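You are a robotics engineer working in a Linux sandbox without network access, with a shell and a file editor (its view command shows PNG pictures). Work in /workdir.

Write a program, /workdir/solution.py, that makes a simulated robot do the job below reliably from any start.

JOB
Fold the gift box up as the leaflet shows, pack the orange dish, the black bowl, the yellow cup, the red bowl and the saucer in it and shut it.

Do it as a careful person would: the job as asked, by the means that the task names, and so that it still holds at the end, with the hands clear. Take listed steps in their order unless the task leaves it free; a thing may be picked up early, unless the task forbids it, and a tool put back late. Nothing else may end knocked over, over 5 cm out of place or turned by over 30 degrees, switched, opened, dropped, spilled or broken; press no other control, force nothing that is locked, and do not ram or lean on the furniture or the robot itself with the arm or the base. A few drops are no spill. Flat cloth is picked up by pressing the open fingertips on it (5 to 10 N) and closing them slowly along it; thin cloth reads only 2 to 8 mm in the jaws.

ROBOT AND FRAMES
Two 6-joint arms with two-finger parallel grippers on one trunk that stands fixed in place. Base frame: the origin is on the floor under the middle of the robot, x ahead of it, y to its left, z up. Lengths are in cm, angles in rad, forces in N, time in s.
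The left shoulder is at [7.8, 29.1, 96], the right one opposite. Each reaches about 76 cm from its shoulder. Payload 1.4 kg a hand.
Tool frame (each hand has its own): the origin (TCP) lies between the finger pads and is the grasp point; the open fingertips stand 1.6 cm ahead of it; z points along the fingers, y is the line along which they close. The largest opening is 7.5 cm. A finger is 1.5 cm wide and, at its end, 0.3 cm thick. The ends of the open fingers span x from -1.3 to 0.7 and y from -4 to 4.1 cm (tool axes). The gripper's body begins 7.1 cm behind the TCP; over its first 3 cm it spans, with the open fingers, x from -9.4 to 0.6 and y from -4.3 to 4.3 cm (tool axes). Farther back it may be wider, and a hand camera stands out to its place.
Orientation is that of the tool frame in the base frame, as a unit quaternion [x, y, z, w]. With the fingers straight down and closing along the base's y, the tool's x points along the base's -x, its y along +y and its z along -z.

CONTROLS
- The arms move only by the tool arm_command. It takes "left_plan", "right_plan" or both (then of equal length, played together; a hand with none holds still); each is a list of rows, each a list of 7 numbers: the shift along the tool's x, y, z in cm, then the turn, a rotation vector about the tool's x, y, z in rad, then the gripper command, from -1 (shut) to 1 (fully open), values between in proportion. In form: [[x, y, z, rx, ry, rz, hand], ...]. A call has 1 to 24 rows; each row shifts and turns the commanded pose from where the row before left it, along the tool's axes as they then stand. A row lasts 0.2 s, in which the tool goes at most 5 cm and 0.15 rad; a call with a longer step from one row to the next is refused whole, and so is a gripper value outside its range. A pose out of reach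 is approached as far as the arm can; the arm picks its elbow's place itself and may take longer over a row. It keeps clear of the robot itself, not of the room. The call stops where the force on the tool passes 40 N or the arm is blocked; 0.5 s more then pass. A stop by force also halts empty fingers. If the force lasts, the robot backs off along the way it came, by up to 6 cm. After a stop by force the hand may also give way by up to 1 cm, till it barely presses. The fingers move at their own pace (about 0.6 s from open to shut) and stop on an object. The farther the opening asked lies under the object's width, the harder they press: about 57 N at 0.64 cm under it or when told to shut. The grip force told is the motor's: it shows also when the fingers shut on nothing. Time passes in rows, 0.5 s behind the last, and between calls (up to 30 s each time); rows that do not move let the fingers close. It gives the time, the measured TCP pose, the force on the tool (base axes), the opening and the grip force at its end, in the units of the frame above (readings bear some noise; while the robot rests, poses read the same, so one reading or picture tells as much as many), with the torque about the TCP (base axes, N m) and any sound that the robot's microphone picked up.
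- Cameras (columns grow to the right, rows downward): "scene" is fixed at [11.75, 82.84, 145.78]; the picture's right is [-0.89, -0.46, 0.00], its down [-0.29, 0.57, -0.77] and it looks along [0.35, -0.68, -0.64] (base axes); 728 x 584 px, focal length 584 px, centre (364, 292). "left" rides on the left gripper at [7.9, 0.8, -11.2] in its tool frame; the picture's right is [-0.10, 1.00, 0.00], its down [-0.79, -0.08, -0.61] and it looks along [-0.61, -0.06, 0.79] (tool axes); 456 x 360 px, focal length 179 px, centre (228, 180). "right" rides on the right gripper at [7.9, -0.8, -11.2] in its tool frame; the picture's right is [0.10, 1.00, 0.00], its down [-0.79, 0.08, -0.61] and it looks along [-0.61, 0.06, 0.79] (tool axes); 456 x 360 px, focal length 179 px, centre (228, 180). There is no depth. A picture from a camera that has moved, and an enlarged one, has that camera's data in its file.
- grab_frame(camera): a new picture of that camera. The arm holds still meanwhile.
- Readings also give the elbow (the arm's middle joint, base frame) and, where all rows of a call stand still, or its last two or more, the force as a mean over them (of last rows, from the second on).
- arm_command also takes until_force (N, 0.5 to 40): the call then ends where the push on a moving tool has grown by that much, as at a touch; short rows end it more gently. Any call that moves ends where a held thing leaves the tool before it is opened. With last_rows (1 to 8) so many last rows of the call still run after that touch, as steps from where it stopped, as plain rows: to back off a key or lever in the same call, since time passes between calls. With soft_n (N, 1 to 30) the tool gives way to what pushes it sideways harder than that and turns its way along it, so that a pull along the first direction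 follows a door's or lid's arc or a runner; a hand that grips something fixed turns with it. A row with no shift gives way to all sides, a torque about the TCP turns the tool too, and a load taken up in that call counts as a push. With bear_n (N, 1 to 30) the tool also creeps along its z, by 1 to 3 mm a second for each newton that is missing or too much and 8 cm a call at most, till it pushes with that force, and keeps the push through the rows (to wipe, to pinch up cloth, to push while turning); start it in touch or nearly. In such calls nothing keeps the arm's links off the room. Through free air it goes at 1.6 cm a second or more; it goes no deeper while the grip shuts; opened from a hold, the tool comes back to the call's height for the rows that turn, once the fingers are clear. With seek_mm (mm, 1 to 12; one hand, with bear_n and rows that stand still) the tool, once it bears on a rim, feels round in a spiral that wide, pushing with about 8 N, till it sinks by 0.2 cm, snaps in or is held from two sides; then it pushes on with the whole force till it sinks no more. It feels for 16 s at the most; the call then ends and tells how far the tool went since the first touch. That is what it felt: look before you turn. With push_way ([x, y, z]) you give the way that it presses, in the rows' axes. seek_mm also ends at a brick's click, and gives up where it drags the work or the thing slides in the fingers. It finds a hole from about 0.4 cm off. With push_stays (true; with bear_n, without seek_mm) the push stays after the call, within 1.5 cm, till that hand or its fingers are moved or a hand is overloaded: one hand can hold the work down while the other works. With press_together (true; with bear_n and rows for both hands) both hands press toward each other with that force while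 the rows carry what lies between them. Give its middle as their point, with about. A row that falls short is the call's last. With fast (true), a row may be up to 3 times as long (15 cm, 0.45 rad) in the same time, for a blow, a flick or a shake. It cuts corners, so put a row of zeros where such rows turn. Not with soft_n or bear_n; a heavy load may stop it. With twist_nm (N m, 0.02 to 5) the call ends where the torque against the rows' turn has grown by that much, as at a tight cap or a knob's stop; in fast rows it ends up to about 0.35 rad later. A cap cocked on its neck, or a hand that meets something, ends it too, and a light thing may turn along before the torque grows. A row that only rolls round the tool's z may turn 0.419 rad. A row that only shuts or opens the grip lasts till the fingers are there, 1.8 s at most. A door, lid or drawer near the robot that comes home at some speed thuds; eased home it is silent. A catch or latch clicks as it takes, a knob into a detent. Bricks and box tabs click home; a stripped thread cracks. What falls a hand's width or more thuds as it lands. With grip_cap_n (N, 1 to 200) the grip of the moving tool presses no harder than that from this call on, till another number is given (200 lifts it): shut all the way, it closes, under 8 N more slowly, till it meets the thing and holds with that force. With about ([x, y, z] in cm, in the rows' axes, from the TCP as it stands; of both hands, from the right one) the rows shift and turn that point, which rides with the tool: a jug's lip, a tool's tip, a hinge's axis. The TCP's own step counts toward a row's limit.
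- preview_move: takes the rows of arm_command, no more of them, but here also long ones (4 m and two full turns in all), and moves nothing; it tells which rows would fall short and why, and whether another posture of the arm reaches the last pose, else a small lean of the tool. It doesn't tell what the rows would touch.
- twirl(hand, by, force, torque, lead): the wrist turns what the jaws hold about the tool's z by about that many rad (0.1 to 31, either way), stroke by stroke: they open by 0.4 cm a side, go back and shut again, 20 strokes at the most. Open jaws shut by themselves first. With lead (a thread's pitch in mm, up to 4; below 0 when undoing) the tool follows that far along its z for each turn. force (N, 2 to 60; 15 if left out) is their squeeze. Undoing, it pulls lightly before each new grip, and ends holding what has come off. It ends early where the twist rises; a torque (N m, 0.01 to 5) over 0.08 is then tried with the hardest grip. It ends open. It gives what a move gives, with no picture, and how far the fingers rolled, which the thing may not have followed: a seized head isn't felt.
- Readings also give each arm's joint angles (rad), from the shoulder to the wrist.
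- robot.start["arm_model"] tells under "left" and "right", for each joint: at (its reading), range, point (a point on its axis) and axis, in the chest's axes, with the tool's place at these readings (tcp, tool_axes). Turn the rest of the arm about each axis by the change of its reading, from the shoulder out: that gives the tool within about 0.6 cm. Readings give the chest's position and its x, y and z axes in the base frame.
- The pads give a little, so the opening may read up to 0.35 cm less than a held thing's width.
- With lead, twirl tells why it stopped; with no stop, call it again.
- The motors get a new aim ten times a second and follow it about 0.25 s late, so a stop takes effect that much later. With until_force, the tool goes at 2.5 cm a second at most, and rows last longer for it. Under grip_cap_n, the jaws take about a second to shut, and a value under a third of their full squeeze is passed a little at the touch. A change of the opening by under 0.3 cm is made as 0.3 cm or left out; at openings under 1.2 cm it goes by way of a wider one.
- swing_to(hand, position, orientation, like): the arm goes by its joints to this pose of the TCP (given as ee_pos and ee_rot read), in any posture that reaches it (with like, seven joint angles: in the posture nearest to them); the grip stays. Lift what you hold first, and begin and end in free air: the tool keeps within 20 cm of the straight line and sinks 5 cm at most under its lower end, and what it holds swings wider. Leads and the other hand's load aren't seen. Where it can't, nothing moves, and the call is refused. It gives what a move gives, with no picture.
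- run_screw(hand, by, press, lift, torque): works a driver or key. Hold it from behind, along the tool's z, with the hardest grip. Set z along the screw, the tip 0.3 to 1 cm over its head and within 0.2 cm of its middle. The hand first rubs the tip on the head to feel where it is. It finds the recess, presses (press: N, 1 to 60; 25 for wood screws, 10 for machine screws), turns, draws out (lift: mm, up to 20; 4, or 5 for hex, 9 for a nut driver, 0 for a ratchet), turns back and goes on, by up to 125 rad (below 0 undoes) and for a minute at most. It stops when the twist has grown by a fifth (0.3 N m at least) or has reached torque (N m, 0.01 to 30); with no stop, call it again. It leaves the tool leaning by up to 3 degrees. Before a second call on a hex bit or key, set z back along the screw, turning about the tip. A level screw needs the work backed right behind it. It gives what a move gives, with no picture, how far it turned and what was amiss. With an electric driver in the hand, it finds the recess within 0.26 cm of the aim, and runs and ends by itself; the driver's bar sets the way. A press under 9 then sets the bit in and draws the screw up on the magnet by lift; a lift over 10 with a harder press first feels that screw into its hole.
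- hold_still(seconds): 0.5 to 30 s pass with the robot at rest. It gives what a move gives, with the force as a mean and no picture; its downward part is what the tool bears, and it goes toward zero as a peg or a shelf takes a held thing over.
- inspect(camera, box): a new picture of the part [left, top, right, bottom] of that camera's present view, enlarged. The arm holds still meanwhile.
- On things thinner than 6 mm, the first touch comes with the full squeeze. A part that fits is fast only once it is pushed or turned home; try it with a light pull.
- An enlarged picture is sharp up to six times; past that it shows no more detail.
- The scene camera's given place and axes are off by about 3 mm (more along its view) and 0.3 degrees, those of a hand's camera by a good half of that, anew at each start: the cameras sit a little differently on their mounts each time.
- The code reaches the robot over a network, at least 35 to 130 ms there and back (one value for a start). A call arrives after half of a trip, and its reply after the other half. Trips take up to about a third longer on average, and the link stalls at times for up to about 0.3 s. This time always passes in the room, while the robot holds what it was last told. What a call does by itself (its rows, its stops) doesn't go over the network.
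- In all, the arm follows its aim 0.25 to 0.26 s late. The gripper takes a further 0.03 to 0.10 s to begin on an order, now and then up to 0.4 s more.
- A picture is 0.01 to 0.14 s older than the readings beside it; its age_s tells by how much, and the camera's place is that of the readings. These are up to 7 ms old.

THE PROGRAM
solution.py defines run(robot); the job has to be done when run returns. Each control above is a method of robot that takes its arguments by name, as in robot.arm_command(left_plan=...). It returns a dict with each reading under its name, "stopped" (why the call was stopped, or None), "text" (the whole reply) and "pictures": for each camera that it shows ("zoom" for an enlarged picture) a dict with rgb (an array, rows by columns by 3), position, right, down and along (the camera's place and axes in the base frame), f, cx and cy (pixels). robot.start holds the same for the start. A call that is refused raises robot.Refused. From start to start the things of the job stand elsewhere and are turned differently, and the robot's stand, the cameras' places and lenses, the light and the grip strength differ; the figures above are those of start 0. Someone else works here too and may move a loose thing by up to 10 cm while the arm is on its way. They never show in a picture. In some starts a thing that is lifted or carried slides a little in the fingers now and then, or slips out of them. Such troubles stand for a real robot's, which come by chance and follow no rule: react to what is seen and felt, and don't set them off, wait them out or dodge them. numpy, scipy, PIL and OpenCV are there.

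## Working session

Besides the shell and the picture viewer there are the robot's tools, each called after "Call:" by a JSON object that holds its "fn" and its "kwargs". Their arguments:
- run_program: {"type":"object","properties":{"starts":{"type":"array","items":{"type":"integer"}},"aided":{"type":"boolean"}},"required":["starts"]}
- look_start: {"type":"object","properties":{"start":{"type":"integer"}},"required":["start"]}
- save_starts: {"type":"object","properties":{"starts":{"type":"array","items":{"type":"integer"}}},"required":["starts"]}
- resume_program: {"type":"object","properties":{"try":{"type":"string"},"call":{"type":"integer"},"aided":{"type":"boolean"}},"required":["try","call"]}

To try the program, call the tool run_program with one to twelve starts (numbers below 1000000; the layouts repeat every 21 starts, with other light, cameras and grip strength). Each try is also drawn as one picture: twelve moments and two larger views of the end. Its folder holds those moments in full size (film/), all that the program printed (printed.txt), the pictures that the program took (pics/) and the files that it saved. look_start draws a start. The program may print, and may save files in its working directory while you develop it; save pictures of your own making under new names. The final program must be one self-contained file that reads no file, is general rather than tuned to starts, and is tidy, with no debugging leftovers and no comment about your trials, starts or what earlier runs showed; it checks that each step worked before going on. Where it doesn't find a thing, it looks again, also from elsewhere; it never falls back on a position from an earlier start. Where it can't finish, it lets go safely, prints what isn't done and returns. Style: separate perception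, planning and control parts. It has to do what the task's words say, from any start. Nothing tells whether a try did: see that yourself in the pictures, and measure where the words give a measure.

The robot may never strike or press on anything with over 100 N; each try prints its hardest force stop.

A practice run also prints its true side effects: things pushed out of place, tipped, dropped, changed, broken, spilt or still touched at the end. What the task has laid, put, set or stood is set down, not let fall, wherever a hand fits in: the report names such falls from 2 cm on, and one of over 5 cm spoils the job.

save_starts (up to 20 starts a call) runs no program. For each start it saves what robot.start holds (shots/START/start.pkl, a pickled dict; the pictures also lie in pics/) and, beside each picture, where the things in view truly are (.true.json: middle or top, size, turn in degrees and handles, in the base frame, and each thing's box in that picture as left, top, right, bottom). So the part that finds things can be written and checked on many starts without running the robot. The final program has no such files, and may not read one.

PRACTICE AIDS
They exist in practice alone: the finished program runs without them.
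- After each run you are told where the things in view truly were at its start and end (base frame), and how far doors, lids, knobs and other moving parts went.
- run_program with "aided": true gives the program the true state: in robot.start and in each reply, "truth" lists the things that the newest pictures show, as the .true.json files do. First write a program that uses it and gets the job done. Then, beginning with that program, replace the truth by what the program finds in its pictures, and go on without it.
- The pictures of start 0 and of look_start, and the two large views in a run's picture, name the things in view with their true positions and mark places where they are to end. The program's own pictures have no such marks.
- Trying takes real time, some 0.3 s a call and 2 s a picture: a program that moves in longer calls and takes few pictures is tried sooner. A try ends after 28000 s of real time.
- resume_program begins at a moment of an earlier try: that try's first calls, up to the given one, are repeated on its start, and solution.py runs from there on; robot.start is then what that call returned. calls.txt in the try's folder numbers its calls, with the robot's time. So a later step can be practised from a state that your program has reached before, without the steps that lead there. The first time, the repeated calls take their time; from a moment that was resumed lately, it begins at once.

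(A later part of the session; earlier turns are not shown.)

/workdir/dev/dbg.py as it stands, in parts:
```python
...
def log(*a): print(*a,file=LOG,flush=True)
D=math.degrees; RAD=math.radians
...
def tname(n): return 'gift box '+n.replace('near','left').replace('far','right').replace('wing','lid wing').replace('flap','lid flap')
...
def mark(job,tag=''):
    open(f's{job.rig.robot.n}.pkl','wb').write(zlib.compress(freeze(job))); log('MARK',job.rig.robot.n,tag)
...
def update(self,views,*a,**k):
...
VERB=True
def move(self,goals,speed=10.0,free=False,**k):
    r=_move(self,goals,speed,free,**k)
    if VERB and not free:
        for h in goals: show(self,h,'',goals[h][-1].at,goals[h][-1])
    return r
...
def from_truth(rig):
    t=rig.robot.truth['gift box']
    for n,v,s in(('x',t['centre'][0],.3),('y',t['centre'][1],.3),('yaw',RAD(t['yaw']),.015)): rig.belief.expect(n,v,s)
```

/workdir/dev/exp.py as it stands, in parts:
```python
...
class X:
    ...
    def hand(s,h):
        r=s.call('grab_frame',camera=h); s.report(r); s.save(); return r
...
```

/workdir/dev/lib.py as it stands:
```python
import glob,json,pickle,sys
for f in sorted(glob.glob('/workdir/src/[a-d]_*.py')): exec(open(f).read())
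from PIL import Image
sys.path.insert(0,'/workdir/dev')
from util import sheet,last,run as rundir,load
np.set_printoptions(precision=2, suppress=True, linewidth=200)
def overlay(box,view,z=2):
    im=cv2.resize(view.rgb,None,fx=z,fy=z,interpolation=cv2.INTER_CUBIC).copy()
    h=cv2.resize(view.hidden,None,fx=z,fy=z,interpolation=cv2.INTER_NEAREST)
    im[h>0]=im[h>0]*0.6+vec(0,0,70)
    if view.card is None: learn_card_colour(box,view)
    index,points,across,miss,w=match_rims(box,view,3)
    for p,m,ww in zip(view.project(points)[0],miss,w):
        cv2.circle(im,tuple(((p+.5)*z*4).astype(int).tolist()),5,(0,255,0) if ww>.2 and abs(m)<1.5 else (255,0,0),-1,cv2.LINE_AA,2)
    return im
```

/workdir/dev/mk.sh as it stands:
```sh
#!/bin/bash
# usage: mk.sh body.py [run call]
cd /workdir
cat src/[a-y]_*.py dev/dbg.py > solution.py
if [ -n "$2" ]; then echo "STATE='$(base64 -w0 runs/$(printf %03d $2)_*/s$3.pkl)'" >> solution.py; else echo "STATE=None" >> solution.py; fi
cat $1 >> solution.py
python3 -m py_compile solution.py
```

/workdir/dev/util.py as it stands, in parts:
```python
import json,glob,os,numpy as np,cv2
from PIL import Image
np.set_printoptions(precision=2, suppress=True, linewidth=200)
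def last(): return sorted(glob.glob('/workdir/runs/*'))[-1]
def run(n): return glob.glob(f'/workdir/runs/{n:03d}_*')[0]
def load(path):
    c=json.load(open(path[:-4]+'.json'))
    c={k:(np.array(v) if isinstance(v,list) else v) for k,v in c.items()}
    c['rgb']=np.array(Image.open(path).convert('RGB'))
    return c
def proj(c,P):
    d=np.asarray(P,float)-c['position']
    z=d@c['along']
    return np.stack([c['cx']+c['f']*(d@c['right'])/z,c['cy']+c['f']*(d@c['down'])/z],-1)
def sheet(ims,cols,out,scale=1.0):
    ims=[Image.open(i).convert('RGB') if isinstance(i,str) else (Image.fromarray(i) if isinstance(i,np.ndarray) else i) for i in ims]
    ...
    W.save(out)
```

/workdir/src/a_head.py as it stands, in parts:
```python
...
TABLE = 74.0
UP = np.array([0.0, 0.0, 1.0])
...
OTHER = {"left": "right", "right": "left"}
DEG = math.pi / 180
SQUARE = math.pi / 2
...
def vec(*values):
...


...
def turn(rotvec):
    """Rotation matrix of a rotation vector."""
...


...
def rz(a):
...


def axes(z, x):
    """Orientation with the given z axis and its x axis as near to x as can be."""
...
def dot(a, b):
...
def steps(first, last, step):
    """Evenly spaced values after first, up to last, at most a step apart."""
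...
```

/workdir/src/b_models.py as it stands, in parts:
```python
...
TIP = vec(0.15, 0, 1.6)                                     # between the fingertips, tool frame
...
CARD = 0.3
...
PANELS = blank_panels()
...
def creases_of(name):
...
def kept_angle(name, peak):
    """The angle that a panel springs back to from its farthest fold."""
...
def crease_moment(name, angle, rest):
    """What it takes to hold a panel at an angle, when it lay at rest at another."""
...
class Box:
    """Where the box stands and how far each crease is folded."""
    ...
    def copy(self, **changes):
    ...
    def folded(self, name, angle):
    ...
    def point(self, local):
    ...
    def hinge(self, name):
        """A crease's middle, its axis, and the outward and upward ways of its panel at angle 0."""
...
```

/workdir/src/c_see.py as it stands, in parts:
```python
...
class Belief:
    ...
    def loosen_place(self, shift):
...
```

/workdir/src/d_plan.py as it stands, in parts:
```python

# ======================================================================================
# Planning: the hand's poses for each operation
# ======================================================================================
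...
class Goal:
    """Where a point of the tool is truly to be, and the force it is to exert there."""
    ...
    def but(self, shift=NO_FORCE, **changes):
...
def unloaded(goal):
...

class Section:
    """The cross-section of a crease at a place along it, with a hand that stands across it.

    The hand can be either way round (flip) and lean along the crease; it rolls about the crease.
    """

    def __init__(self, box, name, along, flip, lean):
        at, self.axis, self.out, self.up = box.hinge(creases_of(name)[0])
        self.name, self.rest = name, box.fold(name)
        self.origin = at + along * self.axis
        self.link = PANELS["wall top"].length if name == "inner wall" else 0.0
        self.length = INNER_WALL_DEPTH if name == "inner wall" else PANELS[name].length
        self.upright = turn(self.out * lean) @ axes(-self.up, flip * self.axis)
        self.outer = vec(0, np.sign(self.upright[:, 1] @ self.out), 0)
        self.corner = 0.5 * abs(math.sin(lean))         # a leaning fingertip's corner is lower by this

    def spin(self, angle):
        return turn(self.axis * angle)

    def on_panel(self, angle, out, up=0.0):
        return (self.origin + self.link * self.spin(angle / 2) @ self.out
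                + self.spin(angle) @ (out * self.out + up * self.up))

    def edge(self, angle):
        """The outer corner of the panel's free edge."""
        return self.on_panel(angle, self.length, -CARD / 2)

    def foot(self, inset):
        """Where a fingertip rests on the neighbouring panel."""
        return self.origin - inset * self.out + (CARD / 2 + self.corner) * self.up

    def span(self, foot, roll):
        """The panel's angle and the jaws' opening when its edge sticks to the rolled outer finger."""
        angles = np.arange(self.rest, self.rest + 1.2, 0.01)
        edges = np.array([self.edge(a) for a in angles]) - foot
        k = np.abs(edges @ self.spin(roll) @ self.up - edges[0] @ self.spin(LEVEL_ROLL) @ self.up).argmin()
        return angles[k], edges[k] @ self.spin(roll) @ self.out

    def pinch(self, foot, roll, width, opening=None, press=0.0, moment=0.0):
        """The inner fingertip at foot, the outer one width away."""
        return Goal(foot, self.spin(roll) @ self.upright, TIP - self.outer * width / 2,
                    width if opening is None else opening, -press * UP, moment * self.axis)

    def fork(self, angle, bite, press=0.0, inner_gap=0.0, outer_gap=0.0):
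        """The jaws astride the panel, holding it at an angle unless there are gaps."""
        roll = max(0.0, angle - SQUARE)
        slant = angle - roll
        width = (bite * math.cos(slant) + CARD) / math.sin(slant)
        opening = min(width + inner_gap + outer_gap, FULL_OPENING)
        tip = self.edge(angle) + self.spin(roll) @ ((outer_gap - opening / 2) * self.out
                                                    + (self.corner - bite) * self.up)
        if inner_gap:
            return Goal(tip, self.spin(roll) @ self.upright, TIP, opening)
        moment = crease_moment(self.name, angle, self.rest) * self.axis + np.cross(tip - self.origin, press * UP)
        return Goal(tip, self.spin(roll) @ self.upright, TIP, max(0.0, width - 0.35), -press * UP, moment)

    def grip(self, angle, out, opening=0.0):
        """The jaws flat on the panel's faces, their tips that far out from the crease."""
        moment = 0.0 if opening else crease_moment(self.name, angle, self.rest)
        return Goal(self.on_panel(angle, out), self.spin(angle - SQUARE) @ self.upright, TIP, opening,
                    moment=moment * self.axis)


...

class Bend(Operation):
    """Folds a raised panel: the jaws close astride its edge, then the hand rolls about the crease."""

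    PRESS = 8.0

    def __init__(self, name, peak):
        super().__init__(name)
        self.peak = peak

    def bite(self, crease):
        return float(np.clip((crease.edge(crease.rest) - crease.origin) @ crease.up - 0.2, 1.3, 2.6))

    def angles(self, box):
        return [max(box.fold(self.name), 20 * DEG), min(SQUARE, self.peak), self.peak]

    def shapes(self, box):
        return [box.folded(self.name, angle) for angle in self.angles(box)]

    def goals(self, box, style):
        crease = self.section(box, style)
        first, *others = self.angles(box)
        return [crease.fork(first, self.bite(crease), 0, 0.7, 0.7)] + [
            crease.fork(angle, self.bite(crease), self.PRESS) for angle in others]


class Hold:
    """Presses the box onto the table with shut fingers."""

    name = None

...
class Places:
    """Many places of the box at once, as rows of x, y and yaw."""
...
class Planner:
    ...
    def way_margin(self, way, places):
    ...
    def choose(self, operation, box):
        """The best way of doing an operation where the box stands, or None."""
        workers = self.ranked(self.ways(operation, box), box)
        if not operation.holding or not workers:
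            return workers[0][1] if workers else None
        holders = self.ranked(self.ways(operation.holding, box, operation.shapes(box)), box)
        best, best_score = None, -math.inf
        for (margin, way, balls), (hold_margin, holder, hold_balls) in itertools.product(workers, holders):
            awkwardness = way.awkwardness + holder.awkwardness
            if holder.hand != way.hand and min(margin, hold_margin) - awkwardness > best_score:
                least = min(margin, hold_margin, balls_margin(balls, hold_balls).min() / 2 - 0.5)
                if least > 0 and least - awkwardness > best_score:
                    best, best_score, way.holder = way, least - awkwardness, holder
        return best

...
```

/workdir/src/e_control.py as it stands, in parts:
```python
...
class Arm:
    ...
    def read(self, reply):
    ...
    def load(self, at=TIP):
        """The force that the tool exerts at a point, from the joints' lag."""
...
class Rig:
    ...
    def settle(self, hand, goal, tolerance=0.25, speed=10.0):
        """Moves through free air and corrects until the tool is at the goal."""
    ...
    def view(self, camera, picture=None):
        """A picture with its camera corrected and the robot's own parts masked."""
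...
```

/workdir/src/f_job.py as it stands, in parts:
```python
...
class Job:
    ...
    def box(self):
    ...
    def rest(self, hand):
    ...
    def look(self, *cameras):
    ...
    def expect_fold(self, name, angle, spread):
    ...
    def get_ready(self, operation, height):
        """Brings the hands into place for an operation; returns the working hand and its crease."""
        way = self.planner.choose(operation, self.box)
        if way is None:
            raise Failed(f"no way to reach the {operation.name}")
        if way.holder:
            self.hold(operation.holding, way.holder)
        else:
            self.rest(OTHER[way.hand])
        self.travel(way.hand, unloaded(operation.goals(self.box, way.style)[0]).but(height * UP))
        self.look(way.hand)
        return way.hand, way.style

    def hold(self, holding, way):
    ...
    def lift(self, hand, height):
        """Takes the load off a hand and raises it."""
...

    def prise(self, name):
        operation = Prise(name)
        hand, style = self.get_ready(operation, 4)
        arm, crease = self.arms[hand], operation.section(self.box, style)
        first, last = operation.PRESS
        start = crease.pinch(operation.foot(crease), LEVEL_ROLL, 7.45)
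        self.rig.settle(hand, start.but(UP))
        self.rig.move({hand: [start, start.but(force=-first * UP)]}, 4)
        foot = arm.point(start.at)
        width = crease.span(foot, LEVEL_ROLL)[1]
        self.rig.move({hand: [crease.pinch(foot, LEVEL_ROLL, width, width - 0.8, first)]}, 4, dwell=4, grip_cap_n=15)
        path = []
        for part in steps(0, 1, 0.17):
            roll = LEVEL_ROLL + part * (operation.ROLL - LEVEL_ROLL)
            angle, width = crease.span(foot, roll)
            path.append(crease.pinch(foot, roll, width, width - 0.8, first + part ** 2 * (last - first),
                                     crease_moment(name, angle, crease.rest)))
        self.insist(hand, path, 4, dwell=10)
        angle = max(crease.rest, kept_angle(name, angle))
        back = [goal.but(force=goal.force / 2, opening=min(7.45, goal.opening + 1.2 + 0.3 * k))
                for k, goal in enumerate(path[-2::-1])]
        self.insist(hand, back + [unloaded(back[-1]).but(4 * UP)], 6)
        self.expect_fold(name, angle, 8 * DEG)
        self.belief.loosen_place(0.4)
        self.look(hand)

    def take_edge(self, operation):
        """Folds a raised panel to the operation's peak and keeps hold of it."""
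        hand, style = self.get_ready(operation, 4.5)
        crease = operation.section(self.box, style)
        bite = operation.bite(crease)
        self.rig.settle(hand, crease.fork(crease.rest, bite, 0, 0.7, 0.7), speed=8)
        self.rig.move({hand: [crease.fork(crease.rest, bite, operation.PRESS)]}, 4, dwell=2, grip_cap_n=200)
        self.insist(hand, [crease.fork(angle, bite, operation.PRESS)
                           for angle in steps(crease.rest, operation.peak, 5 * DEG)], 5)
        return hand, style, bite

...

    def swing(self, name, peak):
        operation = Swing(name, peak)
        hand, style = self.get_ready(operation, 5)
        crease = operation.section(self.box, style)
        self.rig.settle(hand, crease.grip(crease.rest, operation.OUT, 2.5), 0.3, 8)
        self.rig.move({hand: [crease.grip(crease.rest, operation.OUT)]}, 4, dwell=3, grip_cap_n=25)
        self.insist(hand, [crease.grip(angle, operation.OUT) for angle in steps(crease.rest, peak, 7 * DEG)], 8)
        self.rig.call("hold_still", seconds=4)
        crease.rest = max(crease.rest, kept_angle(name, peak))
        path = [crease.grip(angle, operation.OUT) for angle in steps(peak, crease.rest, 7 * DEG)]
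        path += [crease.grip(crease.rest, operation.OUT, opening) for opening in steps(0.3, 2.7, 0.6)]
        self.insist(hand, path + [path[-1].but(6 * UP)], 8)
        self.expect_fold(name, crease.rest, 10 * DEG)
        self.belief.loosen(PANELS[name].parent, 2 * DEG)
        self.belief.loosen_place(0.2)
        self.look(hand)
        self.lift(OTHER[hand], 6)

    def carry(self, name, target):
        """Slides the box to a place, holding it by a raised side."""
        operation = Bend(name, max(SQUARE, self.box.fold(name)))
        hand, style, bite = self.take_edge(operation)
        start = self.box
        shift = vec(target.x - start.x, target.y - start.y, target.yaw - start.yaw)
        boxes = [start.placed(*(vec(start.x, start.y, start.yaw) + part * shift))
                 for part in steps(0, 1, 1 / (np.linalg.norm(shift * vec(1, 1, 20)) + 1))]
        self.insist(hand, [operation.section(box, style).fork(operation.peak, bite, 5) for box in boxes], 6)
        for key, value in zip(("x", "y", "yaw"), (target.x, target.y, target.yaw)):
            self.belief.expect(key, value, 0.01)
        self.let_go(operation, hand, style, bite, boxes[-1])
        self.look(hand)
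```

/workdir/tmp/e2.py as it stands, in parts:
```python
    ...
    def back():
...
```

```bash
cd /workdir; for d in $(ls -d runs/* | sort -V | tail -4); do echo $d; grep -v ' at \[' $d/log.txt | cut -c1-150; done
```

```text
runs/029_start1
wall 827.7328770160675
0 t0 look sh0.96 box 46.9,8.0,-1/46.9,8.1,-1 
 choose Prise near side ('left', [0.0, 1.0, 0.42], None) 0.1s
2 t4 look sh0.97 box 46.9,8.0,-1/46.9,8.1,-1 
    pinched t 8.5 ang 0.0 tilt 0 [46.8, 8.2, 74.1] o 6.08 0.0 [2.1, -0.8, 15.2]
    a7 t 10.0 ang 4.7 tilt 0 [46.8, 8.2, 74.1] o 5.83 2.9 [-7.1, 0.9, 20.1]
    a15 t 11.2 ang 11.9 tilt 0 [46.8, 8.2, 74.1] o 5.74 10.9 [-7.9, 2.4, 20.7]
    a22 t 12.3 ang 0.1 tilt 0 [46.9, 8.2, 74.1] o 5.16 0.0 [-6.8, 2.1, 19.6]
    a29 t 13.5 ang 0.1 tilt 0 [46.9, 8.2, 74.1] o 4.77 0.1 [-6.9, 1.3, 18.3]
    a37 t 14.7 ang 0.1 tilt 0 [46.9, 8.2, 74.1] o 4.75 0.1 [-8.6, 2.2, 17.5]
    a44 t 15.9 ang 0.1 tilt 0 [46.9, 8.2, 74.1] o 4.21 0.2 [-8.4, 3.2, 19.2]
    held t 19.7 ang 0.1 tilt 0 [46.9, 8.2, 74.1] o 4.21 0.1 [-6.8, 1.1, 19.3]
22 t23 look sh0.97 box 46.7,7.9,-1/47.0,8.2,-1 
 choose Prise far side None 0.1s
Traceback (most recent call last):
  File "solution.py", line 1603, in run
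    main(JOB)
    ~~~~^^^^^
  File "solution.py", line 1638, in main
    prise2(job,'far side',0)
    ~~~~~~^^^^^^^^^^^^^^^^^^
  File "solution.py", line 1618, in prise2
    op=Prise(n); h,style=job.get_ready(op,4); arm=job.arms[h]; c=op.section(job.box,style)
                         ~~~~~~~~~~~~~^^^^^^
  File "solution.py", line 1385, in get_ready
    raise Failed(f"no way to reach the {operation.name}")
sol.Failed: no way to reach the far side

runs/029_start2
wall 829.1004433631897
0 t0 look sh0.97 box 39.9,-2.6,-11/39.8,-2.5,-11 
 choose Prise near side ('right', [-5.82, -1.0, 0.0], None) 0.2s
3 t10 look sh0.97 box 39.9,-2.5,-11/39.8,-2.5,-11 
    pinched t 14.0 ang 0.2 tilt 0 [39.6, -2.4, 74.1] o 6.38 13.8 [-7.1, -0.7, 21.9]
    a7 t 15.5 ang 6.4 tilt 0 [39.8, -2.4, 74.1] o 6.0 7.3 [-7.5, 0.0, 20.0]
    a15 t 16.6 ang 13.3 tilt 0 [39.8, -2.4, 74.1] o 5.78 10.5 [-7.4, -0.8, 20.0]
    a22 t 18.3 ang 2.6 tilt 0 [40.1, -2.4, 74.1] o 5.21 0.1 [-6.2, -1.4, 19.6]
    a29 t 20.0 ang 2.6 tilt 0 [40.1, -2.4, 74.1] o 4.98 0.0 [-5.4, -0.5, 19.1]
    a37 t 21.2 ang 2.6 tilt 0 [40.0, -2.4, 74.1] o 4.56 0.0 [-8.6, -2.1, 19.6]
    a44 t 22.4 ang 2.6 tilt 0 [40.0, -2.4, 74.1] o 4.56 0.1 [-7.5, -1.3, 20.1]
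    held t 26.1 ang 2.7 tilt 0 [40.1, -2.4, 74.1] o 4.56 0.1 [-5.1, -0.4, 20.5]
23 t29 look sh0.94 box 40.0,-2.4,-10/40.1,-2.4,-11 ns 4/3
 choose Prise far side ('right', [5.82, 1.0, 0.14], None) 0.2s
25 t33 look sh0.96 box 40.1,-2.5,-11/40.1,-2.4,-11 ns 3/3
    pinched t 38.7 ang 1.0 tilt 0 [40.1, -2.4, 74.1] o 6.19 4.1 [-2.5, -1.1, 19.6]
    a7 t 40.2 ang 7.1 tilt 0 [40.1, -2.4, 74.1] o 6.16 12.6 [4.1, 1.9, 14.6]
    a15 t 41.3 ang 0.2 tilt 0 [39.9, -2.3, 74.1] o 5.55 0.0 [4.5, 2.2, 15.2]
    a22 t 42.6 ang 0.2 tilt 0 [40.0, -2.3, 74.1] o 5.21 0.0 [4.8, 2.2, 14.8]
    a29 t 44.3 ang 0.2 tilt 0 [40.0, -2.3, 74.1] o 4.83 0.0 [1.9, 2.0, 14.2]
    a37 t 45.5 ang 0.2 tilt 0 [40.0, -2.3, 74.1] o 4.83 0.1 [1.2, 2.2, 15.2]
    a44 t 46.6 ang 0.2 tilt 0 [40.0, -2.4, 74.2] o 4.41 0.0 [-3.3, 1.5, 23.0]
    held t 50.4 ang 0.2 tilt 0 [40.0, -2.4, 74.1] o 4.41 0.0 [-2.6, 2.0, 22.3]
47 t54 look sh0.97 box 40.1,-2.6,-11/40.0,-2.4,-11 ns 3/3
wall 912.9274652004242
runs/029_start10
wall 829.3509995937347
0 t0 look sh0.87 box 40.0,-16.0,5/40.1,-16.2,5 
 choose Prise near side ('right', [0.0, -1.0, 0.0], None) 0.2s
4 t8 look sh0.93 box 40.0,-16.0,5/40.1,-16.2,5 
    pinched t 12.5 ang 0.1 tilt 0 [39.8, -16.2, 74.1] o 6.32 12.5 [-8.0, -0.9, 21.8]
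    a7 t 13.8 ang 6.7 tilt 0 [39.9, -16.2, 74.1] o 6.07 13.5 [-6.6, -0.6, 20.3]
    a15 t 14.8 ang 13.7 tilt 0 [40.0, -16.2, 74.1] o 5.64 4.5 [-8.1, 0.2, 20.2]
    a22 t 15.9 ang 19.7 tilt 0 [40.1, -16.1, 74.1] o 5.36 5.7 [-8.2, -1.0, 19.8]
    a29 t 16.9 ang 27.4 tilt 0 [40.1, -16.1, 74.1] o 5.2 8.2 [-9.7, -2.2, 22.7]
    a37 t 17.9 ang 6.4 tilt 0 [40.5, -16.0, 74.1] o 4.61 0.0 [-8.8, -2.3, 20.3]
    a44 t 18.9 ang 6.4 tilt 0 [40.5, -16.0, 74.1] o 4.57 0.0 [-8.5, -1.3, 21.0]
    held t 22.5 ang 6.4 tilt 0 [40.5, -16.0, 74.1] o 4.57 0.0 [-5.5, 0.0, 20.8]
24 t26 look sh0.93 box 40.2,-16.0,5/40.5,-16.0,5 ns 12±2/6
   CHEAT ['near side'] True
 choose Prise far side ('right', [0.0, 1.0, 0.0], None) 0.2s
26 t30 look sh0.95 box 40.4,-16.0,5/40.5,-16.0,5 ns 7/6
    pinched t 34.0 ang 1.1 tilt 0 [40.6, -16.0, 74.1] o 6.27 8.6 [1.5, 1.9, 15.2]
    a7 t 35.0 ang 7.7 tilt 0 [40.5, -16.0, 74.1] o 5.97 4.0 [5.6, 2.2, 14.4]
    a15 t 36.0 ang 14.4 tilt 0 [40.4, -16.0, 74.1] o 5.64 5.0 [6.0, 3.1, 13.4]
    a22 t 37.0 ang 0.1 tilt 0 [40.2, -16.0, 74.1] o 5.2 0.1 [3.5, 2.5, 14.9]
    a29 t 38.0 ang 0.1 tilt 0 [40.3, -16.0, 74.1] o 4.85 0.1 [3.3, 2.1, 14.8]
    a37 t 39.0 ang 0.1 tilt 0 [40.3, -16.0, 74.1] o 4.83 0.1 [2.4, 2.6, 15.5]
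    a44 t 40.0 ang 0.1 tilt 0 [40.3, -16.0, 74.1] o 4.44 0.0 [-2.4, 2.0, 21.2]
    held t 43.6 ang 0.1 tilt 0 [40.3, -16.0, 74.1] o 4.44 0.0 [-2.4, 1.6, 20.5]
46 t47 look sh0.95 box 40.3,-16.0,4/40.3,-16.0,5 ns 7/6
wall 906.7186148166656
runs/029_start16
wall 831.090610742569
0 t0 look sh0.97 box 41.8,-14.8,-4/41.8,-14.6,-4 
 choose Prise near side ('right', [0.0, -1.0, 0.0], None) 0.2s
3 t10 look sh0.98 box 41.8,-14.8,-4/41.8,-14.6,-4 
    pinched t 14.7 ang 0.1 tilt 0 [41.7, -14.6, 74.1] o 6.3 7.9 [-4.9, -0.6, 13.4]
    a7 t 16.1 ang 6.5 tilt 0 [41.8, -14.6, 74.1] o 6.06 8.6 [-7.9, -0.5, 18.9]
    a15 t 17.1 ang 13.4 tilt 0 [42.0, -14.6, 74.1] o 5.76 9.2 [-9.4, -0.5, 18.8]
    a22 t 18.2 ang 18.7 tilt 0 [42.2, -14.5, 74.1] o 5.37 7.4 [-10.6, -1.7, 19.5]
    a29 t 19.3 ang 2.7 tilt 0 [42.4, -14.5, 74.1] o 4.86 0.1 [-8.6, -1.4, 21.0]
    a37 t 20.4 ang 2.7 tilt 0 [42.4, -14.5, 74.1] o 4.83 0.1 [-10.7, -0.6, 22.5]
    a44 t 21.5 ang 2.7 tilt 0 [42.4, -14.5, 74.1] o 4.41 0.0 [-5.9, -0.8, 19.9]
    held t 25.1 ang 2.7 tilt 0 [42.4, -14.5, 74.1] o 4.41 0.1 [-6.1, -0.1, 22.1]
23 t28 look sh0.96 box 42.2,-14.7,-4/42.4,-14.5,-4 ns 5/3
 choose Prise far side ('right', [5.82, 1.0, 0.0], None) 0.1s
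25 t32 look sh0.98 box 42.4,-14.7,-4/42.4,-14.5,-4 ns 3/3
    pinched t 37.5 ang 0.0 tilt 0 [42.5, -14.6, 74.1] o 6.36 10.4 [2.7, -0.3, 14.3]
    a7 t 38.8 ang 7.4 tilt 0 [42.5, -14.5, 74.1] o 6.0 7.8 [-1.1, 0.1, 15.2]
    a15 t 39.9 ang 0.2 tilt 0 [42.4, -14.5, 74.1] o 5.58 0.0 [4.4, 1.7, 13.4]
    a22 t 41.0 ang 0.2 tilt 0 [42.4, -14.5, 74.1] o 5.25 0.1 [3.5, 0.9, 13.3]
    a29 t 42.1 ang 0.2 tilt 0 [42.5, -14.5, 74.1] o 4.92 0.1 [4.7, 1.2, 11.7]
    a37 t 43.2 ang 0.2 tilt 0 [42.5, -14.5, 74.1] o 4.89 0.0 [2.3, 1.2, 13.1]
    a44 t 44.8 ang 0.2 tilt 0 [42.5, -14.5, 74.1] o 4.41 0.0 [1.0, -0.3, 13.2]
    held t 48.4 ang 0.2 tilt 0 [42.5, -14.5, 74.1] o 4.41 0.2 [1.7, -0.8, 13.4]
47 t52 look sh0.96 box 42.4,-14.7,-4/42.6,-14.6,-4 ns 3/3
wall 911.9605095386505
```

```bash
cd /workdir; cp -r src tmp/src_v1; python3 - <<'E'
import re
s=open('src/d_plan.py').read()
a=s.index('class Section:'); b=s.index('# ======================================================================================\n# Planning: reach')
new='''class Section:
    """The cross-section of a crease at a place along it, with a hand that stands across it.

    The hand can be either way round (flip), lean along the crease and roll about it.
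    """

    def __init__(self, box, name, along, flip, lean, roll=0.0):
        at, self.axis, self.out, self.up = box.hinge(creases_of(name)[0])
        self.name, self.rest, self.roll = name, box.fold(name), roll
        self.origin = at + along * self.axis
        self.link = PANELS["wall top"].length if name == "inner wall" else 0.0
        self.length = INNER_WALL_DEPTH if name == "inner wall" else PANELS[name].length
        self.upright = turn(self.out * lean) @ axes(-self.up, flip * self.axis)
        self.outer = vec(0, np.sign(self.upright[:, 1] @ self.out), 0)
        self.corner = 0.5 * abs(math.sin(lean))         # a leaning fingertip's corner is lower by this

    def spin(self, angle):
        return turn(self.axis * angle)

    def on_panel(self, angle, out, up=0.0):
        return (self.origin + self.link * self.spin(angle / 2) @ self.out
                + self.spin(angle) @ (out * self.out + up * self.up))

    def edge(self, angle):
        """The outer corner of the panel's free edge."""
        return self.on_panel(angle, self.length, -CARD / 2)

    def fingertip(self, angle, overlap):
        """Where the pushing fingertip is, and where it touches: on the edge, later on the panel's back."""
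        if angle < SQUARE + self.roll:
            return self.edge(angle) - overlap * self.spin(self.roll) @ self.up, self.edge(angle)
        return (self.on_panel(angle, self.length - overlap, -CARD / 2),) * 2

    def push(self, angle, overlap, moment=0.0, thrust=0.0):
        """The outer finger behind the panel, turning it and thrusting it toward its crease."""
        tip, contact = self.fingertip(angle, overlap)
        lever = np.linalg.norm(contact - self.on_panel(angle, -self.link / 2))
        force = self.spin(angle) @ (moment / lever * self.up - thrust * self.out)
        return Goal(tip + self.corner * self.up, self.spin(self.roll) @ self.upright,
                    TIP + self.outer * PUSH_OPENING / 2, PUSH_OPENING, force, np.cross(contact - tip, force))

    def pushed_to(self, point, overlap):
        """The panel's angle, and the finger's overlap, when the pushing fingertip is at a point."""
        angles, overlaps = np.arange(0, 3.3, 0.01), np.arange(max(0.0, overlap - 1), overlap + 2, 0.1)
        tips = np.array([self.fingertip(a, 0)[0] for a in angles])
        ways = np.array([self.fingertip(a, 1)[0] for a in angles]) - tips
        misses = np.cross(tips[:, None] + overlaps[:, None] * ways[:, None] + self.corner * self.up - point, self.axis)
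        costs = dot(misses, misses) + 0.1 * (overlaps - overlap) ** 2
        row, column = np.unravel_index(costs.argmin(), costs.shape)
        return angles[row], overlaps[column]

    def grip(self, angle, out, opening=0.0):
        """The jaws flat on the panel's faces, their tips that far out from the crease."""
        moment = 0.0 if opening else crease_moment(self.name, angle, self.rest)
        return Goal(self.on_panel(angle, out), self.spin(angle - SQUARE) @ self.upright, TIP, opening,
                    moment=moment * self.axis)


INNER_WALL_DEPTH = 4.88         # between the tabs
PUSH_OPENING = 4.5
LEANS = np.arange(-40, 41, 10) * DEG


class Hold:
    """Presses the box onto the table with shut fingers."""

    name = None

    def __init__(self, spots, press):
        self.spots, self.press = spots, press

    def styles(self, box):
        leans = [vec(0, 0, 0)] + [rz(a) @ vec(22 * DEG, 0, 0) for a in np.arange(8) * 45 * DEG]
        return itertools.product(self.spots, leans, np.arange(6) * 60 * DEG)

    def awkwardness(self, style):
        return 0.5 * np.linalg.norm(style[1])

    def support(self, box, style):
        return [box.point((*style[0], 0))]

    def goals(self, box, style):
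        spot, lean, spin = style
        rot = box.rot @ turn(lean) @ axes(-UP, rz(spin)[:, 0])
        return [Goal(box.point((*spot, CARD)), rot, TIP, 0.0, -self.press * UP)]


class Operation:
    """Something that one hand does to a panel while the other holds the box down."""

    def __init__(self, name, peak):
        self.name, self.peak = name, peak

    def section(self, box, style):
        return Section(box, self.name, *style)

    def angles(self, box):
        return np.linspace(box.fold(self.name), self.peak, 4)

    def shapes(self, box):
        return [box.folded(self.name, angle) for angle in self.angles(box)]

    def mismatch(self, style, spot):
        """How ill a spot for the holding hand suits a style of the working one."""
        return 0.0


class Push(Operation):
    """Folds a panel up from the table with one finger, against the hand that holds the box."""

    OVERLAP = 1.1

    def __init__(self, name, peak):
        super().__init__(name, peak)
        panel = PANELS[creases_of(name)[0]]
        rim = (PANELS[name].outline - panel.hinge[:2]) @ np.column_stack([panel.outward[:2], panel.axis[:2]])
        edge = rim[rim[:, 0] > rim[:, 0].max() - 0.01, 1]
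        self.places = (-1.5, 0, 1.5) if name == "inner wall" else np.linspace(edge.min() + 2.5, edge.max() - 2.5, 3)
        self.panel = panel
        self.holding = Hold([tuple((panel.hinge + along * panel.axis - inward * panel.outward)[:2])
                             for along in np.linspace(self.places[0], self.places[-1], 3)
                             for inward in (10.5, 13)], 18.0)

    def styles(self, box):
        return itertools.product(self.places, (1, -1), LEANS, (-8 * DEG, -20 * DEG))

    def awkwardness(self, style):
        return abs(style[2]) + 0.02 * abs(style[0]) + 0.3 * abs(style[3])

    def mismatch(self, style, spot):
        return 0.05 * ((spot - self.panel.hinge[:2]) @ self.panel.axis[:2] - style[0]) ** 2

    def support(self, box, style):
        crease = self.section(box, style)
        return [crease.origin, crease.edge(0)]

    def overlap(self, crease):
        return float(np.clip((crease.edge(crease.rest) - crease.origin) @ crease.up + CARD / 2, 0, self.OVERLAP))

    def goal(self, crease, angle, overlap):
        moment = crease_moment(self.name, angle, crease.rest)
        thrust = np.interp(angle, vec(25, 80) * DEG, (13 if overlap < 0.5 else 9, 4))
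        return crease.push(angle, overlap, moment, thrust)

    def goals(self, box, style):
        crease = self.section(box, style)
        return [self.goal(crease, angle, self.OVERLAP if k else self.overlap(crease))
                for k, angle in enumerate(self.angles(box))]


class Swing(Operation):
    """Folds an ear: the jaws take it from above and turn about its upright crease."""

    OUT, BITE = 3.6, 2.4
    holding = Hold([(-4, -4), (4, -4), (-4, 4), (4, 4), (0, 17), (0, 25), (0, -16.5)], 14.0)

    def styles(self, box):
        upward = np.sign(box.hinge(self.name)[1][2])
        return itertools.product([upward * (2.27 - self.BITE)], (1, -1), upward * SQUARE + LEANS[2:-2])

    def awkwardness(self, style):
        return abs(abs(style[2]) - SQUARE)

    def support(self, box, style):
        return [box.point((0, 0, 0))]

    def goals(self, box, style):
        crease = self.section(box, style)
        return [crease.grip(angle, self.OUT, 1.0) for angle in self.angles(box)]


'''
s=s[:a]+new+s[b:]
s=s.replace('''        if not operation.holding or not workers:
            return workers[0][1] if workers else None
''','''        if not workers:
            return None
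''').replace('''awkwardness = way.awkwardness + holder.awkwardness
''','''awkwardness = way.awkwardness + holder.awkwardness + operation.mismatch(way.style, holder.style[0])
''')
open('src/d_plan.py','w').write(s)

s=open('src/f_job.py').read()
a=s.index('    def prise('); b=s.index('    def swing('); c=s.index('    def carry(')
new='''    def push_against(self, hand, path, speed, **options):
        """Moves the working hand while the holding one takes up most of its sideways push."""
        holder = self.arms[OTHER[hand]].goal
        counter = [holder.but(force=np.append(-0.55 * goal.force[:2], holder.force[2])) for goal in path]
        return self.rig.move({hand: path, OTHER[hand]: counter}, speed, **options)

    def push_once(self, operation, hand, style, peak):
        arm, crease = self.arms[hand], operation.section(self.box, style)
        overlap = operation.overlap(crease)
        start = crease.push(crease.rest, overlap)
        beside = start.but(0.7 * crease.out)
        grounded = start.point[2] - crease.corner < TABLE + 0.25
        self.rig.settle(hand, beside.but(0.8 * grounded * UP), 0.3, 8)
        down = -5 * grounded * UP
        first = operation.goal(crease, crease.rest, overlap)
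        self.push_against(hand, [beside.but(force=down), start.but(force=down), first.but(force=first.force + down)], 4)
        error = grounded * (arm.point(start.at) - start.point) * UP
        angle, lead, most = crease.rest, 0.0, crease.rest
        for aim in [*steps(crease.rest, peak, 22 * DEG if peak > SQUARE else 9 * DEG), peak, peak, peak, peak]:
            path = [operation.goal(crease, a, overlap).but(error + lead * crease.spin(a) @ crease.up)
                    for a in steps(angle, aim, 8 * DEG)]
            self.push_against(hand, path, 4, dwell=2 if aim == peak else 0)
            angle = aim
            reached, depth = crease.pushed_to(arm.point(start.at) - error, overlap)
            most = max(most, reached)
            lead += (aim - reached) * (crease.length - depth)
            self.trace(operation.name, hand, aim, reached, depth, lead)
        crease.rest = max(crease.rest, kept_angle(operation.name, most))
        path = [crease.push(a, overlap, crease_moment(operation.name, a, crease.rest), 3)
                for a in steps(peak, crease.rest, 8 * DEG)]
        clear = unloaded(path[-1]).but(1.5 * crease.out)
        self.push_against(hand, path + [clear, clear.but((overlap + 3) * UP)], 7)
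        self.expect_fold(operation.name, crease.rest, 12 * DEG)
        self.belief.loosen_place(0.5)
        self.look(hand)

'''
s=s[:a]+new+s[b:c].rstrip()+'\n'
s=s.replace('''        if way.holder:
            self.hold(operation.holding, way.holder)
        else:
            self.rest(OTHER[way.hand])
''','''        self.hold(operation.holding, way.holder)
''')
open('src/f_job.py','w').write(s)
s=open('dev/dbg.py').read()
s+='''
def trace(job,n,h,aim,reached,depth,lead):
    job.rig.view(h); t=job.rig.robot.truth; a=job.arms[h]; o=job.arms[OTHER[h]]; b=job.box
    log(f"   {job.rig.robot.n} t{job.rig.robot.t:.0f} aim {D(aim):.0f} got {D(reached):.0f}/{t[tname(n)]['now']:.0f} dep {depth:.1f} lead {lead:.1f} box",t['gift box']['centre'][:2],t['gift box']['yaw'],t['gift box']['tilt'],'F',(b.rot.T@a.load()).round(),(b.rot.T@o.load()).round())
Job.trace=trace
'''
open('dev/dbg.py','w').write(s)
E
cat > tmp/e10.py <<'E'
CHEAT=True; VERB=False
def start(rig): return Job(rig,FakeRoom(23))
def fold(job,n,peak):
    op=Push(n,RAD(peak)); h,style=job.get_ready(op,4)
    for i in range(3):
        if job.box.fold(n)<RAD(9): job.push_once(op,h,style,RAD(36))
    job.push_once(op,h,style,op.peak)
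    job.lift(OTHER[h],6); mark(job,n)
def main(job):
    from_truth(job.rig); job.belief.update([job.rig.view(c,job.rig.robot.start['pictures'][c]) for c in('scene','left','right')])
    fold(job,'near side',140); fold(job,'far side',140)
E
dev/mk.sh tmp/e10.py
cat > tmp/t.py <<'E'
exec(open('/workdir/dev/lib.py').read())
import time
class FakeRoom:
    def __init__(s,edge): s.edge=edge
    def table_margin(s,p): return p[...,0]-s.edge
    def obstacles(s): return np.array([[s.edge+42,y,z] for y in range(-20,21,2) for z in range(74,100,2)],float)
P=Planner(FakeRoom(23))
for pl in [(40,-16,5),(42,-15,-4),(40,-2,-11),(47,8,-1),(42,-6,0),(45,-2,-14)]:
  for n,b in (('near side',{}),('far side',{'near side':1.5})):
    t=time.time(); w=P.choose(Push(n,2.5),Box(pl[0],pl[1],pl[2]*DEG).copy(**b))
    print(pl,n,w and (w.hand,np.round(w.style,2),np.round(w.holder.style[0],1),np.degrees(w.holder.style[1]).round(),round(w.holder.style[2]/DEG)),round(time.time()-t,1))
E
python3 tmp/t.py
```

```text
(40, -16, 5) near side ('left', array([ 0.  ,  1.  ,  0.7 , -0.35]), array([4.8, 0. ]), array([16., 16.,  0.]), 240) 1.2
(40, -16, 5) far side None 0.4
(42, -15, -4) near side ('left', array([-5.82,  1.  ,  0.7 , -0.35]), array([ 4.8, -5.8]), array([16., 16.,  0.]), 240) 1.1
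(42, -15, -4) far side None 0.4
(40, -2, -11) near side ('left', array([-5.82,  1.  ,  0.  , -0.35]), array([ 4.8, -5.8]), array([ 0., 22.,  0.]), 120) 1.3
(40, -2, -11) far side None 0.4
(47, 8, -1) near side ('right', array([ 0.  , -1.  , -0.35, -0.35]), array([4.8, 5.8]), array([-22.,   0.,   0.]), 120) 1.1
(47, 8, -1) far side None 0.4
(42, -6, 0) near side ('left', array([-5.82,  1.  ,  0.7 , -0.35]), array([ 4.8, -5.8]), array([16., 16.,  0.]), 240) 1.5
(42, -6, 0) far side None 0.4
(45, -2, -14) near side ('right', array([ 0.  , -1.  , -0.52, -0.35]), array([4.8, 5.8]), array([-16., -16.,   0.]), 180) 1.3
(45, -2, -14) far side None 0.4
```

```bash
cd /workdir; cat > tmp/t.py <<'E'
exec(open('/workdir/dev/lib.py').read())
import time
class FakeRoom:
    def __init__(s,edge): s.edge=edge
    def table_margin(s,p): return p[...,0]-s.edge
    def obstacles(s): return np.array([[s.edge+42,y,z] for y in range(-20,21,2) for z in range(74,100,2)],float)
P=Planner(FakeRoom(13))
xs=range(31,53,3); ys=range(-24,12,5); yaws=(-20,0,20)
pl=Places([(x,y,w*DEG) for x in xs for w in yaws for y in ys])
def B(**k): return Box(0,0,0).copy(**{n.replace('_',' '):v*DEG for n,v in k.items()})
for roll in (-8,0,10,20):
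  Push.styles=lambda s,b:itertools.product(s.places,(1,-1),LEANS,(roll*DEG,))
  for op,b in [(Push('far side',2.5),B(near_side=88,far_side=15))]:
    W=P.ways(op,b)
    if not W: print(op.name,'none'); continue
    M=np.array([P.way_margin(w,pl) for w in W]); k=M.argmax(0); m=M.max(0)
    c=np.array(['.' if v<0 else W[i].hand[0] if v<.7 else W[i].hand[0].upper() for i,v in zip(k,m)]).reshape(len(xs),len(yaws),len(ys))
    print(roll,op.name,len(W),round(max(w.margin for w in W),2))
    for x,r in zip(xs,c): print(x,'  '.join(''.join(q) for q in r))
print(len(P.ways(op.holding,b,op.shapes(b))))
E
python3 tmp/t.py
```

```text
-8 far side 84 1.5
31 rrRRRRRR  rrrrrrll  lLLLLLLL
34 rrrRRRRR  rrrrrrll  llllLLll
37 rrrrrrrr  rrrr...l  llllllll
40 rrrrrrrr  rr......  llllllll
43 rrrrrrrr  ........  rll.llll
46 ........  ........  ........
49 ........  ........  ........
52 ........  ........  ........
0 far side 92 1.5
31 rrrrrrRR  rrrrrlll  llllLlll
34 rrrrrrrr  rrrrrrll  llllllll
37 rrrrrrrr  rrrrr.ll  llllllll
40 rrrrrrrr  rrr....l  rlllllll
43 rrr.rr.r  rrr.....  rrrll.ll
46 ........  rrr.....  ........
49 ........  ........  ........
52 ........  ........  ........
10 far side 84 1.43
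31 rrrrrrrr  rrrrrlll  llllllll
34 rrrrrrrr  rrrrrrll  llllllll
37 rrrrrrrr  rrrrrrll  llllllll
40 rrrrrrrr  rrrr..ll  llllllll
43 rrrrrrr.  ........  ..llllll
46 rr.r....  ........  .......l
49 ........  ........  ........
52 ........  ........  ........
20 far side 60 0.51
31 rrrrrrrr  .llllrrr  llllllll
34 rrrrrrrr  ..rllrrr  llllllll
37 rrrrrrrr  ...rlrrr  .lllllll
40 .rrrrrrr  ........  .lllllll
43 .rrrrrrr  ........  ...lllll
46 ..rrrrr.  ........  ...l.lll
49 ...rr...  ........  ........
52 ........  ........  ........
308
```

```bash
cd /workdir; python3 - <<'E'
old=open('tmp/src_v1/d_plan.py').read()
fork=old[old.index('    def fork('):old.index('    def grip(')]
s=open('src/d_plan.py').read()
s=s.replace('    def grip(',fork+'    def grip(',1)
s=s.replace('''    """Something that one hand does to a panel while the other holds the box down."""

    def __init__(self, name, peak):
        self.name, self.peak = name, peak
''','''    """Something that one hand does to a panel, with the other holding the box down if need be."""

    holding = None

    def __init__(self, name, peak):
        self.name, self.peak = name, peak
        self.panel = panel = PANELS[creases_of(name)[0]]
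        rim = (PANELS[name].outline - panel.hinge[:2]) @ np.column_stack([panel.outward[:2], panel.axis[:2]])
        edge = rim[rim[:, 0] > rim[:, 0].max() - 0.01, 1]
        self.places = (-1.5, 0, 1.5) if name == "inner wall" else np.linspace(edge.min() + 2.5, edge.max() - 2.5, 3)
''')
s=s.replace('''        panel = PANELS[creases_of(name)[0]]
        rim = (PANELS[name].outline - panel.hinge[:2]) @ np.column_stack([panel.outward[:2], panel.axis[:2]])
        edge = rim[rim[:, 0] > rim[:, 0].max() - 0.01, 1]
        self.places = (-1.5, 0, 1.5) if name == "inner wall" else np.linspace(edge.min() + 2.5, edge.max() - 2.5, 3)
        self.panel = panel
''','''        panel = self.panel
''')
s=s.replace('class Swing(Operation):','''class Bend(Operation):
    """Folds a raised panel with one hand: the jaws close astride its edge and roll about the crease."""

    PRESS = 8.0

    def styles(self, box):
        return itertools.product(self.places, (1, -1), LEANS)

    def awkwardness(self, style):
        return abs(style[2]) + 0.02 * abs(style[0])

    def support(self, box, style):
        crease = self.section(box, style)
        return [crease.origin + k * crease.axis for k in (-2, 2)]

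    def bite(self, crease):
        return float(np.clip((crease.edge(crease.rest) - crease.origin) @ crease.up - 0.2, 1.3, 2.6))

    def angles(self, box):
        return [max(box.fold(self.name), 20 * DEG), min(SQUARE, self.peak), self.peak]

    def goals(self, box, style):
        crease = self.section(box, style)
        first, *others = self.angles(box)
        return [crease.fork(first, self.bite(crease), 0, 0.7, 0.7)] + [
            crease.fork(angle, self.bite(crease), self.PRESS) for angle in others]


class Swing(Operation):''')
s=s.replace('''        if not workers:
            return None
''','''        if not operation.holding or not workers:
            return workers[0][1] if workers else None
''')
s=s.replace('(-8 * DEG, -20 * DEG))','(-7 * DEG, -20 * DEG, -33 * DEG))')
s=s.replace("return abs(style[2]) + 0.02 * abs(style[0]) + 0.3 * abs(style[3])","return abs(style[2]) + 0.02 * abs(style[0]) + 0.5 * abs(style[3] + 20 * DEG)")
open('src/d_plan.py','w').write(s)
old=open('tmp/src_v1/f_job.py').read()
s=open('src/f_job.py').read()
s=s.replace('    def swing(',old[old.index('    def take_edge('):old.index('    def swing(')]+'    def swing(')+'\n'+old[old.index('    def carry('):]
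s=s.replace('''        self.hold(operation.holding, way.holder)
''','''        if way.holder:
            self.hold(operation.holding, way.holder)
        else:
            self.rest(OTHER[way.hand])
''')
open('src/f_job.py','w').write(s)
E
cat > tmp/e10.py <<'E'
CHEAT=True; VERB=False
def start(rig): return Job(rig,FakeRoom(23))
def fold(job,n,peak):
    op=Push(n,RAD(peak)); h,style=job.get_ready(op,4)
    for i in range(3):
        if job.box.fold(n)<RAD(9): job.push_once(op,h,style,RAD(36))
    job.push_once(op,h,style,op.peak)
    job.lift(OTHER[h],6); mark(job,n)
def main(job):
    from_truth(job.rig); job.belief.update([job.rig.view(c,job.rig.robot.start['pictures'][c]) for c in('scene','left','right')])
    fold(job,'near side',140); job.carry('near side',Box(40,-10,RAD(18))); mark(job,'carried'); fold(job,'far side',65)
E
dev/mk.sh tmp/e10.py
```

```text
(no output)
```

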